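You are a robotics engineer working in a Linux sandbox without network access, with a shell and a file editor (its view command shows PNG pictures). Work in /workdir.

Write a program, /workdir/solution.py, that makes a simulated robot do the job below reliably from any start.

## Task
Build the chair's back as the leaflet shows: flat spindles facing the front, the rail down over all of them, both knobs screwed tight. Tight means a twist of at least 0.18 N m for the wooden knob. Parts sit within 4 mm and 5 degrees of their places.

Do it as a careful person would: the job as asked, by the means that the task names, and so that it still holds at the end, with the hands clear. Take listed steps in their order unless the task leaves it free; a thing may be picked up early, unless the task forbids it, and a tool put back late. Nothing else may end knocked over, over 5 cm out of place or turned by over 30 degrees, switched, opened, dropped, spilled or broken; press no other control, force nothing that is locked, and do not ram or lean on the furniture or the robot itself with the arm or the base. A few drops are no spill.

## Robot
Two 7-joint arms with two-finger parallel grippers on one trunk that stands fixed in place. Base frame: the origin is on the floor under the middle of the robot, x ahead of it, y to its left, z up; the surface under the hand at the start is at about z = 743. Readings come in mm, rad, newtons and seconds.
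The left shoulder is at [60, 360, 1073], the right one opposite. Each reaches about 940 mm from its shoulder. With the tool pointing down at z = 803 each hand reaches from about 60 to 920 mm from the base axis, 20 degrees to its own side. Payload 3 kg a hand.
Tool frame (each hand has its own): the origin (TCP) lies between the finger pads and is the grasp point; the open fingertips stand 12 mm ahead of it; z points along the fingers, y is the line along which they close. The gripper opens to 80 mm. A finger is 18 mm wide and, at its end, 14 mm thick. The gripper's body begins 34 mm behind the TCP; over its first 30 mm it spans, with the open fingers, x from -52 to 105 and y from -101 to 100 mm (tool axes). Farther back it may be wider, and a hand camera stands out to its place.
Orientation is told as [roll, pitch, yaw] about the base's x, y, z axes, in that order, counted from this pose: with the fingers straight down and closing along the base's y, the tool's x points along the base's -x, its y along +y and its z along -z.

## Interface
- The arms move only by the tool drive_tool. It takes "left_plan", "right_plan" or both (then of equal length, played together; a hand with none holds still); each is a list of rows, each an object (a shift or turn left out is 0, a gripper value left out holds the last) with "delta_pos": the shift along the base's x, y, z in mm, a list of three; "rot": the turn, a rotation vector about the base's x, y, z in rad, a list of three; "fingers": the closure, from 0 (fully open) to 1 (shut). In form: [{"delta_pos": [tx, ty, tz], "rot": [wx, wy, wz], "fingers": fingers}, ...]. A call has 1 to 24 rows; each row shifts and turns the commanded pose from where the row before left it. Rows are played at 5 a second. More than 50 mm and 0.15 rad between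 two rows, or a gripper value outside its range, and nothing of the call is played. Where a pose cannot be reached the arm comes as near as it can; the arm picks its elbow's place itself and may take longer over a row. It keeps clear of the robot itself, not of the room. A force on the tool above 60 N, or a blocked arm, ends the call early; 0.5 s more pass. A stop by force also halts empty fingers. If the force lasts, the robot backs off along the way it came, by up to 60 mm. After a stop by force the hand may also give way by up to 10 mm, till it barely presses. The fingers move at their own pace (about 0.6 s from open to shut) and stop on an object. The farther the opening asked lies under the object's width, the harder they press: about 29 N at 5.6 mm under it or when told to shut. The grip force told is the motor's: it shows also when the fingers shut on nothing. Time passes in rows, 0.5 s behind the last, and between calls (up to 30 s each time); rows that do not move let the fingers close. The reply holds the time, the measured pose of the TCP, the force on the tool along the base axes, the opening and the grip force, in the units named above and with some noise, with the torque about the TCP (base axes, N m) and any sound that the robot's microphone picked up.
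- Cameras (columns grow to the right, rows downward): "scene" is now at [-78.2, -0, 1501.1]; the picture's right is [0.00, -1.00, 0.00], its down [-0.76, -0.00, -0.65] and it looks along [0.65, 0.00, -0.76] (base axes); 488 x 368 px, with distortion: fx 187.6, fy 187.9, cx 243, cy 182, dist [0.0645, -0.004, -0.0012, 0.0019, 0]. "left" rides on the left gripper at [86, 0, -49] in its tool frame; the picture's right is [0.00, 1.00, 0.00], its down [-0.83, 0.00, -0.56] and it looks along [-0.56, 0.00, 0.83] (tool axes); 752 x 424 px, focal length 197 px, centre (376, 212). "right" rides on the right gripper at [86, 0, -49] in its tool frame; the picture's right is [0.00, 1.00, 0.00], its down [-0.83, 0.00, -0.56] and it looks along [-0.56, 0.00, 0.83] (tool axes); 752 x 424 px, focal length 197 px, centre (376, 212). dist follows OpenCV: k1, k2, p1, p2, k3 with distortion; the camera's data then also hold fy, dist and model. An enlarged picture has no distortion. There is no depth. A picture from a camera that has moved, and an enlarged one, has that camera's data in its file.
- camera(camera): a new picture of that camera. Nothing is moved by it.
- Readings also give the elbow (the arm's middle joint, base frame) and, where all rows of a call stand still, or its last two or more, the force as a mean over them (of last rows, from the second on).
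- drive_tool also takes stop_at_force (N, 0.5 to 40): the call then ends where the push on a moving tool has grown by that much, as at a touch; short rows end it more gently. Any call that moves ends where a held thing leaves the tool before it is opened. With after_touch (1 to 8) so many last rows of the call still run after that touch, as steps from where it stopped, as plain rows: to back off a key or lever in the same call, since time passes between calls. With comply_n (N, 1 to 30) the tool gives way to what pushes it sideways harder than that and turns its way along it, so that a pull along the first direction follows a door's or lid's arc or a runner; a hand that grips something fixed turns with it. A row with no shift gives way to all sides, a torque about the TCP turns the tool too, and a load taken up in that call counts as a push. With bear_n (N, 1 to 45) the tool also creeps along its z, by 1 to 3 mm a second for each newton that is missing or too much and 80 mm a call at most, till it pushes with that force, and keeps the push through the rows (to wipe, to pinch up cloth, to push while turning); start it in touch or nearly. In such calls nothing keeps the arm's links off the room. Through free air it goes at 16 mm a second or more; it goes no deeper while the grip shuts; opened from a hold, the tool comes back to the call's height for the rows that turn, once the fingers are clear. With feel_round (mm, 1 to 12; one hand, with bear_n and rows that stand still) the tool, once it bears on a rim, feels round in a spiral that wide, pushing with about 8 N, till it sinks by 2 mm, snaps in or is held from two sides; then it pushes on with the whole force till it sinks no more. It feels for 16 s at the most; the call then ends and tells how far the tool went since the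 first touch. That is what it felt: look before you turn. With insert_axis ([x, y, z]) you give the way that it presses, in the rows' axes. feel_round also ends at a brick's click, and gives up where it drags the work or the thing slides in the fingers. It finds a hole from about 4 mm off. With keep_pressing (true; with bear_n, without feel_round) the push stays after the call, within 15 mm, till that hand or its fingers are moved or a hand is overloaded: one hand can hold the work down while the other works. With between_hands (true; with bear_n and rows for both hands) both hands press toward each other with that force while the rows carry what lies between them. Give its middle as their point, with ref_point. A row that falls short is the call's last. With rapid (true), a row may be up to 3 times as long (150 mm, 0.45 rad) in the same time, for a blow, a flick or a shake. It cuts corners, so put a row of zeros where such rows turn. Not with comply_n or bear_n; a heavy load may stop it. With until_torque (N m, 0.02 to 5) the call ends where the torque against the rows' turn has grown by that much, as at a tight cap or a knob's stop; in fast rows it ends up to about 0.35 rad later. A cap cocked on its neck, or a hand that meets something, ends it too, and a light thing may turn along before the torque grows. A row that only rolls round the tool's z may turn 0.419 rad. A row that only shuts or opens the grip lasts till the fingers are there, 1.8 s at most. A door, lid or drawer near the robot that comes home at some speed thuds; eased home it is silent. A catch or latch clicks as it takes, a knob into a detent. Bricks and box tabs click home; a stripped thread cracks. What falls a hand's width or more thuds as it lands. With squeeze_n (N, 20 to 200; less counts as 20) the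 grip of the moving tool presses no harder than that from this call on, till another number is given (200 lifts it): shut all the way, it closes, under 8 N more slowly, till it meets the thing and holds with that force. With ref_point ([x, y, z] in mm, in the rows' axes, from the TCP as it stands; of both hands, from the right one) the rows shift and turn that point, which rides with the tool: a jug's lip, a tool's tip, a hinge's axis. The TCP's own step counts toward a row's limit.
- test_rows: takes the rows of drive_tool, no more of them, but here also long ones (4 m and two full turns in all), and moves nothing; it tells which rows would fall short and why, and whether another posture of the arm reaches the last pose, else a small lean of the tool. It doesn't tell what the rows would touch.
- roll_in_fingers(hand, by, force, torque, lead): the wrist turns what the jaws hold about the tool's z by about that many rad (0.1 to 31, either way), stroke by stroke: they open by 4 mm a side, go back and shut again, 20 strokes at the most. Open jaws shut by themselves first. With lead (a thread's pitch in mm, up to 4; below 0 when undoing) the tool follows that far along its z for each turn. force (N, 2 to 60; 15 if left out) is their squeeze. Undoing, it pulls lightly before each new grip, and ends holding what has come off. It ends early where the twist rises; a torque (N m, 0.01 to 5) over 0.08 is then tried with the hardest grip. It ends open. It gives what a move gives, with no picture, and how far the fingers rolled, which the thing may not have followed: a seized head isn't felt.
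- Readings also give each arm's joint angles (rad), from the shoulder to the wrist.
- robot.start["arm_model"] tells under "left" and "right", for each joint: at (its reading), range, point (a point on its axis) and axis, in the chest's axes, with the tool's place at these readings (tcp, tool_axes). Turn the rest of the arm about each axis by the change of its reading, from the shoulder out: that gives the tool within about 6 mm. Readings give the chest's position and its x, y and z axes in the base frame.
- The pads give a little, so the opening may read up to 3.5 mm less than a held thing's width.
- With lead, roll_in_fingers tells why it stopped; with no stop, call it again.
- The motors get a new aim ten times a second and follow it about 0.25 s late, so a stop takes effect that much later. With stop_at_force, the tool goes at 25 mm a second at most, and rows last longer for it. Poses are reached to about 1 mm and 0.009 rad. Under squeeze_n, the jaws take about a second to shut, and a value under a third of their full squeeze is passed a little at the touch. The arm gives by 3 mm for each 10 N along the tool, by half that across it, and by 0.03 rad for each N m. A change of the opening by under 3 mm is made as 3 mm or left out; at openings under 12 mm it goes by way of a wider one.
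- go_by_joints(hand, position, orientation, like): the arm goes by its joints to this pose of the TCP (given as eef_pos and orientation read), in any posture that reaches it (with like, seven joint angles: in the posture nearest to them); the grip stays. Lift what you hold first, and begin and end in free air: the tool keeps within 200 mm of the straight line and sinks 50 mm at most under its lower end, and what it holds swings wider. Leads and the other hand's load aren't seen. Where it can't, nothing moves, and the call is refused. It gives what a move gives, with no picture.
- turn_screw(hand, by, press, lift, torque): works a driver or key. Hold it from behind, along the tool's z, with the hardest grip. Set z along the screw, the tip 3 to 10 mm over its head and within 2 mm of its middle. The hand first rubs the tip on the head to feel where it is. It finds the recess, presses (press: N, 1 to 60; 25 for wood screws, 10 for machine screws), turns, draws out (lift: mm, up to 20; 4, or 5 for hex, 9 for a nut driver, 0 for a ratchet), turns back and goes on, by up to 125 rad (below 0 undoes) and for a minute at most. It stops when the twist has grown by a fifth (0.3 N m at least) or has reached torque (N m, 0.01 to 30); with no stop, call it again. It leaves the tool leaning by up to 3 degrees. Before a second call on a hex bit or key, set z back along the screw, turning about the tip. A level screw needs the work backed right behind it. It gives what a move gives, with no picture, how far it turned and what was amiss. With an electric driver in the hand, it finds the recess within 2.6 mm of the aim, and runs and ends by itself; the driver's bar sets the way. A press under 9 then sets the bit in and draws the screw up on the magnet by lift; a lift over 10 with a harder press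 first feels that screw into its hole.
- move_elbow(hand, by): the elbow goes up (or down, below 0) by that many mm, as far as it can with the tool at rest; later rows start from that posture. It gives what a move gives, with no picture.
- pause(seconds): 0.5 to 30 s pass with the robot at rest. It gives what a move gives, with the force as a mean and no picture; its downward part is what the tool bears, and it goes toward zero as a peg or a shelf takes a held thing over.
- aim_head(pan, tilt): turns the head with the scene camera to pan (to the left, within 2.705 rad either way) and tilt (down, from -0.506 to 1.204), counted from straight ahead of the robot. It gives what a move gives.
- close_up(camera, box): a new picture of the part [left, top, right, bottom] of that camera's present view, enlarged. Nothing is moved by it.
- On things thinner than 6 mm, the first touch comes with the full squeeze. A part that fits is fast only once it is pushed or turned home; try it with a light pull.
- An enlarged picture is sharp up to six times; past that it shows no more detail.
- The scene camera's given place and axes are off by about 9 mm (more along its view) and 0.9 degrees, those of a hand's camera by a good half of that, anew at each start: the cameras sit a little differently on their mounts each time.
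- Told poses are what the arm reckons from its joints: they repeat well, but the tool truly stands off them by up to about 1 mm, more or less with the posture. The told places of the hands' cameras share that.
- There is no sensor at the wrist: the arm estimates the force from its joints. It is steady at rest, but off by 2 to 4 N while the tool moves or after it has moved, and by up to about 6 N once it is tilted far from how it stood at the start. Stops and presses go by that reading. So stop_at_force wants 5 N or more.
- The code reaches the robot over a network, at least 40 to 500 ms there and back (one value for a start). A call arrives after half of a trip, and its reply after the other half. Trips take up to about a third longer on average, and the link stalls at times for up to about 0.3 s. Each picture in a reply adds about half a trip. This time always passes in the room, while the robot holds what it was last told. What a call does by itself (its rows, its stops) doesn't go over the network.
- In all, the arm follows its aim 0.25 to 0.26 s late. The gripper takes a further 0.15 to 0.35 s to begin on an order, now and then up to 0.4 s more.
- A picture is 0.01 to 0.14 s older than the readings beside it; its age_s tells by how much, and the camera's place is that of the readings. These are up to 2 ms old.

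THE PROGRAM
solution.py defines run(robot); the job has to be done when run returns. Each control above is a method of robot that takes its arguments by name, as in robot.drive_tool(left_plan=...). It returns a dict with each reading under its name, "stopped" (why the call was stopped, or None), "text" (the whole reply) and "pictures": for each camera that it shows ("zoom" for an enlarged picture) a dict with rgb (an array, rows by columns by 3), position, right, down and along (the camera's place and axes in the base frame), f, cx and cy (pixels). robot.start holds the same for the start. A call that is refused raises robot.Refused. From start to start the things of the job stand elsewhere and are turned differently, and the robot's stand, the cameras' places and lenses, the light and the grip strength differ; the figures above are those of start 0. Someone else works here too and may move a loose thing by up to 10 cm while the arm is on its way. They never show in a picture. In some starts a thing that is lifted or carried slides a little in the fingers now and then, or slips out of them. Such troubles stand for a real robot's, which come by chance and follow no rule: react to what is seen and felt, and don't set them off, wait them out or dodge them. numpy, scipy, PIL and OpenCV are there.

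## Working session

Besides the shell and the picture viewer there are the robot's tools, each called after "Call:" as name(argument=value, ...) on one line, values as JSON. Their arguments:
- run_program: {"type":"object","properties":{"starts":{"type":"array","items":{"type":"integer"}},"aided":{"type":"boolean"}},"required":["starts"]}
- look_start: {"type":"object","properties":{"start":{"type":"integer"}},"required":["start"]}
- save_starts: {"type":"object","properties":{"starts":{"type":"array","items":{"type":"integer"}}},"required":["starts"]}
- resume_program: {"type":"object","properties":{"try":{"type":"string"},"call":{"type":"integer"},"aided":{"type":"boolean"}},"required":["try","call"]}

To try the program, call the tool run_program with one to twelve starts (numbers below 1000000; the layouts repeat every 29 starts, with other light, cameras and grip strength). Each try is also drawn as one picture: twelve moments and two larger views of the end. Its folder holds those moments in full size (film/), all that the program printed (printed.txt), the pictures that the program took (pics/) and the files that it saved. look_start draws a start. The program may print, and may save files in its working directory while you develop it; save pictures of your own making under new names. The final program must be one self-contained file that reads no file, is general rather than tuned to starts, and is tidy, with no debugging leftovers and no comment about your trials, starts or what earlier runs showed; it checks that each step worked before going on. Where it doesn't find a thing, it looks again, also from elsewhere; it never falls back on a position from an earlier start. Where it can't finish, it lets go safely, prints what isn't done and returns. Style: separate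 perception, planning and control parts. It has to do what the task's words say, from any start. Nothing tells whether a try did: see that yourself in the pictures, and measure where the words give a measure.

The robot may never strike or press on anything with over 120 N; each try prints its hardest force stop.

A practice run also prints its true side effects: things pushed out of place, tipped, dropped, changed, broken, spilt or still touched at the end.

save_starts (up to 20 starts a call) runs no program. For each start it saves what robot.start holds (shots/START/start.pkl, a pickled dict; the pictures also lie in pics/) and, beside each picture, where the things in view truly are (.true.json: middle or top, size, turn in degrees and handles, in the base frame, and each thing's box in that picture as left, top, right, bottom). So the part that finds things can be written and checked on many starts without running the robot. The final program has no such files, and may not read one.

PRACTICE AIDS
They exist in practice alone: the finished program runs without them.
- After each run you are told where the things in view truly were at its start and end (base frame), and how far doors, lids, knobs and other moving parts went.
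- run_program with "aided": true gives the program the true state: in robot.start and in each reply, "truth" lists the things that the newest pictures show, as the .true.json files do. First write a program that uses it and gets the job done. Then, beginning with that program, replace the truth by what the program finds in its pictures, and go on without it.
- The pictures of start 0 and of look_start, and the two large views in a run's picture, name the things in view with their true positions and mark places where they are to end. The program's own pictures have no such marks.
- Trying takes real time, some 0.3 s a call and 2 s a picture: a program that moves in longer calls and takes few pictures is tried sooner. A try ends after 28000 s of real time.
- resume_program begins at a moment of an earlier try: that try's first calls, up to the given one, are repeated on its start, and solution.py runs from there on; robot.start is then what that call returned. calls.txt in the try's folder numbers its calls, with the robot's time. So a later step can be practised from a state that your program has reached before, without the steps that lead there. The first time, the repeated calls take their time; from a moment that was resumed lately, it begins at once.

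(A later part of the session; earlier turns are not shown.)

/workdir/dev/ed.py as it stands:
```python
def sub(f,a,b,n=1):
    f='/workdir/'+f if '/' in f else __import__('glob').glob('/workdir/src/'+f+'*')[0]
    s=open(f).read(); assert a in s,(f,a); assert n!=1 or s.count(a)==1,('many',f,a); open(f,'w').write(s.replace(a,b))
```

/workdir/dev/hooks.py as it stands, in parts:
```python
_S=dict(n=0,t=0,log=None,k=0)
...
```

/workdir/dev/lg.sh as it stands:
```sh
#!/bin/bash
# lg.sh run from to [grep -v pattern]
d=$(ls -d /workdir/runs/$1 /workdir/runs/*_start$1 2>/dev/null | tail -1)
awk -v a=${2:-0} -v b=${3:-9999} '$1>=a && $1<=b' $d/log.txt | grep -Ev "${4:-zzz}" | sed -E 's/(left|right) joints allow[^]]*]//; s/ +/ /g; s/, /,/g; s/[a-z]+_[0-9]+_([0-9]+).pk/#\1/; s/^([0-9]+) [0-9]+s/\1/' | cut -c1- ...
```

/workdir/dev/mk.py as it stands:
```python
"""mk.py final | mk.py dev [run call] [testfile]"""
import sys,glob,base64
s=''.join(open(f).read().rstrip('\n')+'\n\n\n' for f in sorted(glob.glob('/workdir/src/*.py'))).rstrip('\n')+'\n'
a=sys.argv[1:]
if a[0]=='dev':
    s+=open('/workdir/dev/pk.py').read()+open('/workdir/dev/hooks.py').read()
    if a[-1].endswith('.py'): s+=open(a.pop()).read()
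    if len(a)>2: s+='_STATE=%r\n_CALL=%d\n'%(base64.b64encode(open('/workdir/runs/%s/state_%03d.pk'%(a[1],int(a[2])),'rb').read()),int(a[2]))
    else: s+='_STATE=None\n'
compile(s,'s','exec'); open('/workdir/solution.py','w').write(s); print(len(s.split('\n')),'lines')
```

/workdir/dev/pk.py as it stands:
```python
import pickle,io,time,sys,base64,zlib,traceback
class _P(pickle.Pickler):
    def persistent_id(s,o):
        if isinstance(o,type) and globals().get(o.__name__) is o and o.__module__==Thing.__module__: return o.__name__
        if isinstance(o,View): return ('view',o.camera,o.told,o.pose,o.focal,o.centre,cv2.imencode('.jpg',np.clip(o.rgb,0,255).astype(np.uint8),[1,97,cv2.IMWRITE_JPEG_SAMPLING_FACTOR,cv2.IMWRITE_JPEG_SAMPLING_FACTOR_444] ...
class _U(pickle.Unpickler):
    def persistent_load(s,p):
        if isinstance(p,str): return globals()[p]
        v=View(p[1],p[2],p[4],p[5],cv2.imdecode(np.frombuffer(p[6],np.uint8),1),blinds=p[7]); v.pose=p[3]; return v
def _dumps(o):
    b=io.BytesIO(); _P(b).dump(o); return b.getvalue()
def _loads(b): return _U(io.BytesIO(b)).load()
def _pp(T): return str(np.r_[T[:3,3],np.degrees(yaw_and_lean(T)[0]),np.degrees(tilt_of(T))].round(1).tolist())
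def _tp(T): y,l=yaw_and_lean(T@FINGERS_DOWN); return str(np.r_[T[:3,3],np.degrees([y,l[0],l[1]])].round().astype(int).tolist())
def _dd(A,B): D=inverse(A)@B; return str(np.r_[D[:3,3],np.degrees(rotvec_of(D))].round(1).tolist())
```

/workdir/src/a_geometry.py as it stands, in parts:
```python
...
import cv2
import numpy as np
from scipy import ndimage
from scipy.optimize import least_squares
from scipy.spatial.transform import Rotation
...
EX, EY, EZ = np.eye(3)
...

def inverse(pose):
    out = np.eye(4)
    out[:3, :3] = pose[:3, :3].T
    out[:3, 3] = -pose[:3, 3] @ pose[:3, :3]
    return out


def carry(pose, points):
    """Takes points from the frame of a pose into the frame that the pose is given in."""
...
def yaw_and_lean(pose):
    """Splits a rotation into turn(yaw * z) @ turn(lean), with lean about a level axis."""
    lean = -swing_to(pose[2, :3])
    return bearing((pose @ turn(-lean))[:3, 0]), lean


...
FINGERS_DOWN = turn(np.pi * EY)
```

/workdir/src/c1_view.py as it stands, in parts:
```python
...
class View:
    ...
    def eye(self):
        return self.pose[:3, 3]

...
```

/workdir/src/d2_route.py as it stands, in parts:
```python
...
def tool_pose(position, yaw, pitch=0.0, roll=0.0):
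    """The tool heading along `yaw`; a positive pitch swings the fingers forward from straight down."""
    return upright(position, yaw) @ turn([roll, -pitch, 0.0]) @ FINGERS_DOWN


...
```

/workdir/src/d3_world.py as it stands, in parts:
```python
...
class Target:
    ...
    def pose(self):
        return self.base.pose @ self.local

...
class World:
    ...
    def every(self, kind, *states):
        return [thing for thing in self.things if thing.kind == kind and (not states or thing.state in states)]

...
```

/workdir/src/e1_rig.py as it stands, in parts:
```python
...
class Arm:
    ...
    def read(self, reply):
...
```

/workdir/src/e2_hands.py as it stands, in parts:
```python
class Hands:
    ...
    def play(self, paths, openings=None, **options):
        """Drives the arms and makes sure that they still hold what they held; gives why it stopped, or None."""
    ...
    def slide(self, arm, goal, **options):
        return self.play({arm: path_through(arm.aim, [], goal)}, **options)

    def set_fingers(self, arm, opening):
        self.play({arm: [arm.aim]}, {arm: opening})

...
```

```bash
cd /workdir && cat > /tmp/e.py <<'E'
exec(open('/workdir/dev/ed.py').read())
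sub('a_','''def inverse(pose):
    out = np.eye(4)
    out[:3, :3] = pose[:3, :3].T
    out[:3, 3] = -pose[:3, 3] @ pose[:3, :3]
    return out


''','')
sub('a_','import numpy as np\n','import numpy as np\nfrom numpy.linalg import inv as inverse\n')
E
python3 /tmp/e.py; bash dev/lg.sh 012_start3 290 345 | sed -E "s/\[-?[0-9.]+,-?[0-9.]+,-?[0-9.]+\],\[-?[0-9.]+,-?[0-9.]+,/T/" | cut -c1-130; ls runs/012_start3/state_3*
```

```text
290 . {} ('r','[642,142,987,-170,0,0]',987.1,29.2,T0.08]) 
291 . {'rapid': True,'until_torque': 0.35} ('r','[643,142,986,-28,0,0]',986.3,29.2,T-0.01]) 
292 . {} ('r','[643,142,986,-28,0,0]',986.2,42.2,T-0.02]) 
293 . {'rapid': True} ('r','[642,142,986,-170,0,0]',985.9,42.2,T0.0]) 
294 . {} ('r','[643,142,986,-170,0,0]',986.1,28.3,T-0.11]) 
295 . {'rapid': True,'until_torque': 0.35} ('r','[643,142,985,-28,0,0]',985.4,29.2,T0.02]) 
296 . {} ('r','[643,142,985,-28,0,0]',985.3,42.0,T-0.07]) 
297 . {'rapid': True} ('r','[642,142,986,-170,0,0]',986.3,42.0,T-0.01]) 
298 . {} ('r','[642,142,986,-170,0,0]',985.8,29.2,T0.03]) 
299 . {'rapid': True,'until_torque': 0.35} ('r','[643,142,985,-28,0,0]',985.2,29.2,T-0.05]) 
300 . {} ('r','[643,142,985,-28,0,0]',985.2,42.0,T-0.04]) 
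301 . {'rapid': True} ('r','[642,142,985,-170,0,0]',984.6,42.0,T-0.01]) 
302 . {} ('r','[642,142,985,-170,0,0]',985.4,29.0,T0.12]) 
303 . {'rapid': True,'until_torque': 0.35} ('r','[644,142,985,-28,0,0]',984.8,29.0,T-0.21]) 
304 . {} ('r','[642,142,985,-28,0,0]',984.7,42.0,T-0.04]) 
305 . {'rapid': True} ('r','[642,142,985,-170,0,0]',984.9,42.0,T-0.16]) 
306 . {} ('r','[642,142,985,-170,0,0]',985.0,29.4,T-0.08]) 
307 . {'rapid': True,'until_torque': 0.35} ('r','[642,142,984,7,0,0]',983.8,29.2,T-0.26]) stopped in row 11 (right hand): the torq
308 . {} ('r','[642,142,984,7,0,0]',983.6,42.0,T-0.06]) 
309 . {'rapid': True} ('r','[642,143,985,-170,0,0]',984.9,42.0,T0.06]) 
310 . {} ('r','[642,142,984,-170,0,0]',984.4,29.2,T-0.14]) 
311 . {'rapid': True,'until_torque': 0.35} ('r','[642,142,984,-176,0,0]',983.9,29.0,T0.02]) stopped in row 3 (right hand): the tor
312 . {} ('r','[642,142,984,-176,0,0]',984.0,42.0,T0.05]) 
313 . {} ('r','[642,142,1029,-176,0,0]',1028.9,42.0,T0.04]) 
315 locate knob True 0.91/167 [1.3,0.8,-0.2,0.0,0.0,0.0] #64
315 TAKE left knob loose None None [372,407,762,30,0,16] at 19 w 30.0
316 . {} ('r','[420,-598,1191,63,0,-11]',1191.3,42.0,T-0.14]) 
317 . {} ('l','[371,406,827,30,0,16]',827.2,51.0,T0.21]) 
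319 locate knob True 0.94/186 [0.0,0.0,0.2,0.0,0.0,0.0] #65
320 . {} ('l','[371,407,795,30,0,16]',794.8,51.0,T0.13]) 
321 . {'stop_at_force': 10} ('l','[372,407,763,30,0,16]',763.1,51.0,T0.11]) 
322 . {} ('l','[372,407,763,30,0,16]',763.0,29.0,T0.12]) 
323 . {} ('l','[371,407,807,30,0,16]',807.2,29.0,T0.07]) 
323 PUT left knob fitted 0 [288,106,990,6,0,16] 990.0
324 . {} ('l','[288,106,1014,6,0,16]',1014.3,29.0,T0.03]) 
326 locate seat True 0.73/91 [0.2,-1.3,-0.6,0.0,0.0,-0.4] #66
326 inhand knob True 0.90/134 [0.5,0.3,-0.2,0.0,-1.0,-0.0] 1 #67
327 . {} ('l','[286,106,1003,6,1,17]',1002.6,29.0,T0.17]) 
328 . {'stop_at_force': 12} ('l','[287,106,996,6,1,17]',995.8,29.0,T0.15]) stopped in row 1 (left hand): the force on the tool cha
329 . {} ('l','[287,106,1013,6,0,17]',1013.4,29.0,T0.05]) 
330 . {} ('l','[288,106,1014,6,0,17]',1013.5,29.0,T0.14]) 
332 locate seat True 0.71/75 [0.3,-0.1,0.1,0.0,0.0,0.0] #68
332 inhand knob True 0.89/134 [0.1,-0.3,0.4,-0.2,-0.1,-0.0] 1 #69
333 . {} ('l','[288,106,1001,6,1,17]',1001.4,29.0,T0.06]) 
334 . {'stop_at_force': 12} ('l','[288,106,990,6,1,17]',989.7,29.0,T0.28]) stopped in row 1 (left hand): the force on the tool cha
335 . {} ('l','[288,106,990,6,1,17]',989.6,51.0,T0.29]) 
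336 . {} ('l','[289,106,1040,6,1,17]',1039.8,51.0,T0.12]) 
338 locate knob True 0.89/185 [0.7,0.4,-0.2,0.0,0.0,0.0] #70
338 -> fitted [289.1,106.2,970.7,-24.2,0.0]
338 SCREW right [289,106,989,104,0,0] 1.9
339 . {} ('l','[420,599,1191,-63,0,-11]',1191.2,51.0,T-0.04]) 
340 . {} ('r','[290,106,1034,104,0,0]',1034.1,42.0,T0.05]) 
340 elbow right [-0.39,-0.37,1.43,2.2,0.42,1.04,-1.01] [-3.0,-244.9,1372.0]
342 locate knob True 0.93/167 [0.1,-0.6,0.6,0.0,0.0,0.0] #71
343 . {'stop_at_force': 10} ('r','[289,106,990,104,0,0]',989.5,42.0,T-0.01]) 
344 . {'rapid': True} ('r','[290,106,990,-147,0,0]',990.1,42.0,T-0.21]) 
345 . {} ('r','[289,106,990,-147,0,1]',990.1,29.4,T-0.18]) 
runs/012_start3/state_315.pk
runs/012_start3/state_323.pk
runs/012_start3/state_338.pk
runs/012_start3/state_398.pk
```

```bash
cd /workdir && cat > dev/test_knob.py <<'E'
def _test(job):
    H=job.hands; arm=job.arms['right']; knob=job.world.every('knob','tight')[0]; R=job.rig.robot
    c=np.array([642.5,142.3,984.0])
    def yaw():
        r=R.close_up(camera='right',box=[300,150,450,280]); k=[t for t in r['truth'] if t['name']=='wooden knob' and t['centre'][2]>900][0]; return {x:k[x] for x in k if x not in('name','box','size','boxes')}
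    def snd(): return ' '.join(l for l in _S['r']['text'].split('\n') if 'heard' in l)
    a=1.4
    H.slide(arm,tool_pose(c+45*EZ,a)); H.slide(arm,tool_pose(c,a),stop_at_force=10); print(yaw())
    H.set_fingers(arm,0); print('T0',arm.torque[2],_S['r']['right_finger_force'])
    def steps(d,n):
        nonlocal a; out=[]
        for i in range(n):
            a+=d; H.play({arm:[tool_pose(c,a)]}); out.append('%.2f%s'%(arm.torque[2],snd()))
        print(d,*out,yaw()['yaw'])
    steps(0.1,16); steps(-0.1,16); steps(-0.1,8); steps(-0.1,8)
    H.set_fingers(arm,42); print('open',arm.torque[2],yaw())
    for i in range(4):
        a=1.4; H.slide(arm,tool_pose(c,a)); H.set_fingers(arm,0); t0=arm.torque[2]
        s=H.play({arm:[tool_pose(c,a-0.05*k) for k in range(1,9)]}); t1=arm.torque[2]; s1=snd(); H.set_fingers(arm,42); print(t0,t1,arm.torque[2],s1,yaw()['yaw'])
E
python3 dev/mk.py dev 012_start3 315 dev/test_knob.py
```

```text
1958 lines
```

Call:
resume_program(try="012_start3", call=315, aided=true)

```text
start 3: the program ran to its end; ended at 515 s after 78 calls; force stops 0; side effects: none; picture: runs/013_start3/film.png
truly, at the start (base frame, mm): chair seat middle [476.0, 17.0, 859.0], turned 6.0 degrees; round spindle middle [332.0, -255.0, 847.0], turned -83.0 degrees; flat spindle middle [523.0, -232.0, 847.0], turned -107.0 degrees; round spindle middle [380.0, -249.0, 847.0], turned -83.0 degrees; flat spindle middle [571.0, -227.0, 847.0], turned -83.0 degrees; round spindle middle [428.0, -244.0, 847.0], turned -83.0 degrees; flat spindle middle [785.0, -240.0, 749.0], turned -177.0 degrees; round spindle middle [475.0, -238.0, 847.0], turned -83.0 degrees; top rail middle [479.0, 282.0, 761.0], turned -2.0 degrees; wooden knob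 middle [372.0, 407.0, 757.0], turned 14.0 degrees; wooden knob middle [514.0, 372.0, 757.0], turned -88.0 degrees; spindle block middle [475.0, -238.0, 760.0], turned 7.0 degrees; leaflet middle [800.0, 414.0, 876.0], turned -88.0 degrees
truly, at the end (base frame, mm): chair seat middle [476.0, 16.0, 859.0], turned 6.0 degrees; round spindle middle [595.0, 156.0, 847.0], turned 126.0 degrees; flat spindle middle [375.0, 147.0, 847.0], turned -7.0 degrees; round spindle middle [418.0, 159.0, 847.0], turned -70.0 degrees; flat spindle middle [461.0, 165.0, 847.0], turned 7.0 degrees; round spindle middle [505.0, 167.0, 847.0], turned -84.0 degrees; flat spindle middle [550.0, 164.0, 847.0], turned -168.0 degrees; round spindle middle [332.0, 130.0, 847.0], turned -84.0 degrees; top rail middle [464.0, 138.0, 946.0], turned 6.0 degrees; wooden knob middle [372.0, 407.0, 757.0], turned 14.0 degrees; wooden knob middle [643.0, 143.0, 978.0], turned -115.0 degrees; leaflet middle [800.0, 414.0, 876.0], turned -88.0 degrees
{'centre': [643.0, 142.0, 978.0], 'yaw': -101.0, 'tilt': 0, 'foot_top_z': [964.0, 992.0]}
T0 0.0 33.3
0.1 0.04 0.08 0.27 -0.15 0.12 0.01 0.22 0.16 0.06 -0.07 -0.05 0.15 -0.07 -0.13 0.08 0.06 -10.0
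-0.1 -0.03 0.05 0.09 -0.05 0.13 0.10 0.05 -0.02 0.07 0.01 0.05 0.08 -0.10 0.03 0.11 0.07 -101.0
-0.1 -0.06 0.02 0.18 0.22 0.04 0.36 0.27 0.22 -114.0
-0.1 0.19 0.14 0.31 0.13 0.22 0.22 0.30 0.15 -115.0
open -0.06 {'centre': [643.0, 143.0, 978.0], 'yaw': -115.0, 'tilt': 0, 'foot_top_z': [964.0, 992.0]}
-0.24 -0.01 -0.16  -115.0
-0.14 0.06 -0.04  -115.0
0.26 0.0 -0.14  -115.0
-0.2 0.09 -0.04  -115.0
```

```bash
cd /workdir && cat > dev/test_knob.py <<'E'
def _test(job):
    H=job.hands; arm=job.arms['right']; knob=job.world.every('knob','tight')[0]; R=job.rig.robot
    c=np.array([642.5,142.3,984.0])
    def yaw():
        r=R.close_up(camera='right',box=[300,150,450,280]); k=[t for t in r['truth'] if t['name']=='wooden knob' and t['centre'][2]>900][0]; return k['yaw']
    def snd(): return ' '.join(l for l in _S['r']['text'].split('\n') if 'heard' in l)
    a=1.9
    H.slide(arm,tool_pose(c+45*EZ,a)); H.slide(arm,tool_pose(c,a),stop_at_force=10); print(yaw())
    first=True
    for grip in (42,0):
      for th in (0.2,0.3,0.4,0.55,0.7,1.0):
        out=[]
        for d in (0.04,0.04,0.12,0.12,0.38,0.38):
            n=min(8,int(1.6/d))
            H.slide(arm,tool_pose(c,a)); 
            if not grip: H.set_fingers(arm,0)
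            s=H.play({arm:[tool_pose(c,a-d*k) for k in range(1,n+1)]},until_torque=th,rapid=d>0.15); t1=arm.torque[2]; s1=snd(); an=a-yaw_and_lean(arm.pose@FINGERS_DOWN)[0]
            if s and first and not grip: print(s); first=False
            if not grip: H.set_fingers(arm,42)
            out.append('%s%.2f/%.2f%s'%('S' if s else '-',an,t1-arm.torque[2],s1))
        print(grip,th,*out,yaw())
        if grip and th>0.35: break
E
python3 dev/mk.py dev 012_start3 315 dev/test_knob.py
```

```text
1961 lines
```

Call:
resume_program(try="012_start3", call=315, aided=true)

```text
start 3: the program ran to its end; ended at 748 s after 192 calls; force stops 0; side effects: none; picture: runs/014_start3/film.png
truly, at the start (base frame, mm): chair seat middle [476.0, 17.0, 859.0], turned 6.0 degrees; round spindle middle [332.0, -255.0, 847.0], turned -83.0 degrees; flat spindle middle [523.0, -232.0, 847.0], turned -107.0 degrees; round spindle middle [380.0, -249.0, 847.0], turned -83.0 degrees; flat spindle middle [571.0, -227.0, 847.0], turned -83.0 degrees; round spindle middle [428.0, -244.0, 847.0], turned -83.0 degrees; flat spindle middle [785.0, -240.0, 749.0], turned -177.0 degrees; round spindle middle [475.0, -238.0, 847.0], turned -83.0 degrees; top rail middle [479.0, 282.0, 761.0], turned -2.0 degrees; wooden knob middle [372.0, 407.0, 757.0], turned 14.0 degrees; wooden knob middle [514.0, 372.0, 757.0], turned -88.0 degrees; spindle block middle [475.0, -238.0, 760.0], turned 7.0 degrees; leaflet middle [800.0, 414.0, 876.0], turned -88.0 degrees
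truly, at the end (base frame, mm): chair seat middle [476.0, 16.0, 859.0], turned 6.0 degrees; round spindle middle [595.0, 156.0, 847.0], turned 126.0 degrees; flat spindle middle [375.0, 147.0, 847.0], turned -7.0 degrees; round spindle middle [418.0, 159.0, 847.0], turned -70.0 degrees; flat spindle middle [461.0, 166.0, 847.0], turned 7.0 degrees; round spindle middle [505.0, 167.0, 847.0], turned -84.0 degrees; flat spindle middle [550.0, 164.0, 847.0], turned -168.0 degrees; round spindle middle [332.0, 130.0, 847.0], turned -84.0 degrees; top rail middle [464.0, 138.0, 946.0], turned 6.0 degrees; wooden knob middle [372.0, 407.0, 757.0], turned 14.0 degrees; wooden knob middle [643.0, 142.0, 978.0], turned -116.0 degrees; leaflet middle [800.0, 414.0, 876.0], turned -88.0 degrees
-101.0
42 0.2 -0.32/0.00 -0.32/0.00 S0.38/0.00 S0.44/0.00 -1.52/0.00 -1.52/0.00 -101.0
42 0.3 -0.32/0.00 -0.32/0.00 -0.96/0.00 -0.96/0.00 -1.52/0.00 -1.52/0.00 -101.0
42 0.4 -0.32/0.00 -0.31/0.00 -0.96/0.00 -0.95/0.00 -1.51/0.00 -1.52/0.00 -101.0
stopped in row 3 (right hand): the torque grew by the amount asked; the commanded pose is now the measured one
0 0.2 S0.06/-0.10 S0.03/-0.13 S0.17/-0.25 S0.05/-0.12 S0.17/-0.03 S0.05/0.07 -104.0
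0 0.3 S0.06/-0.17 S0.14/-0.17 S0.28/-0.17 S0.07/-0.19 S0.39/0.08 S0.29/0.06 -102.0
0 0.4 S0.19/-0.17 -0.31/0.34 S0.26/-0.26 S0.26/-0.17 S0.63/0.01 -1.52/0.18 -114.0
0 0.55 -0.31/0.21 -0.31/0.27 -0.95/0.07 S0.40/-0.11 -1.51/0.22 -1.51/0.13 -115.0
0 0.7 -0.30/0.23 -0.31/0.19 -0.95/0.08 -0.95/0.11 -1.51/0.15 -1.51/0.09 -115.0
0 1.0 -0.30/0.19 -0.30/0.30 -0.95/0.06 -0.95/0.08 -1.51/0.09 -1.51/0.13 -116.0
```

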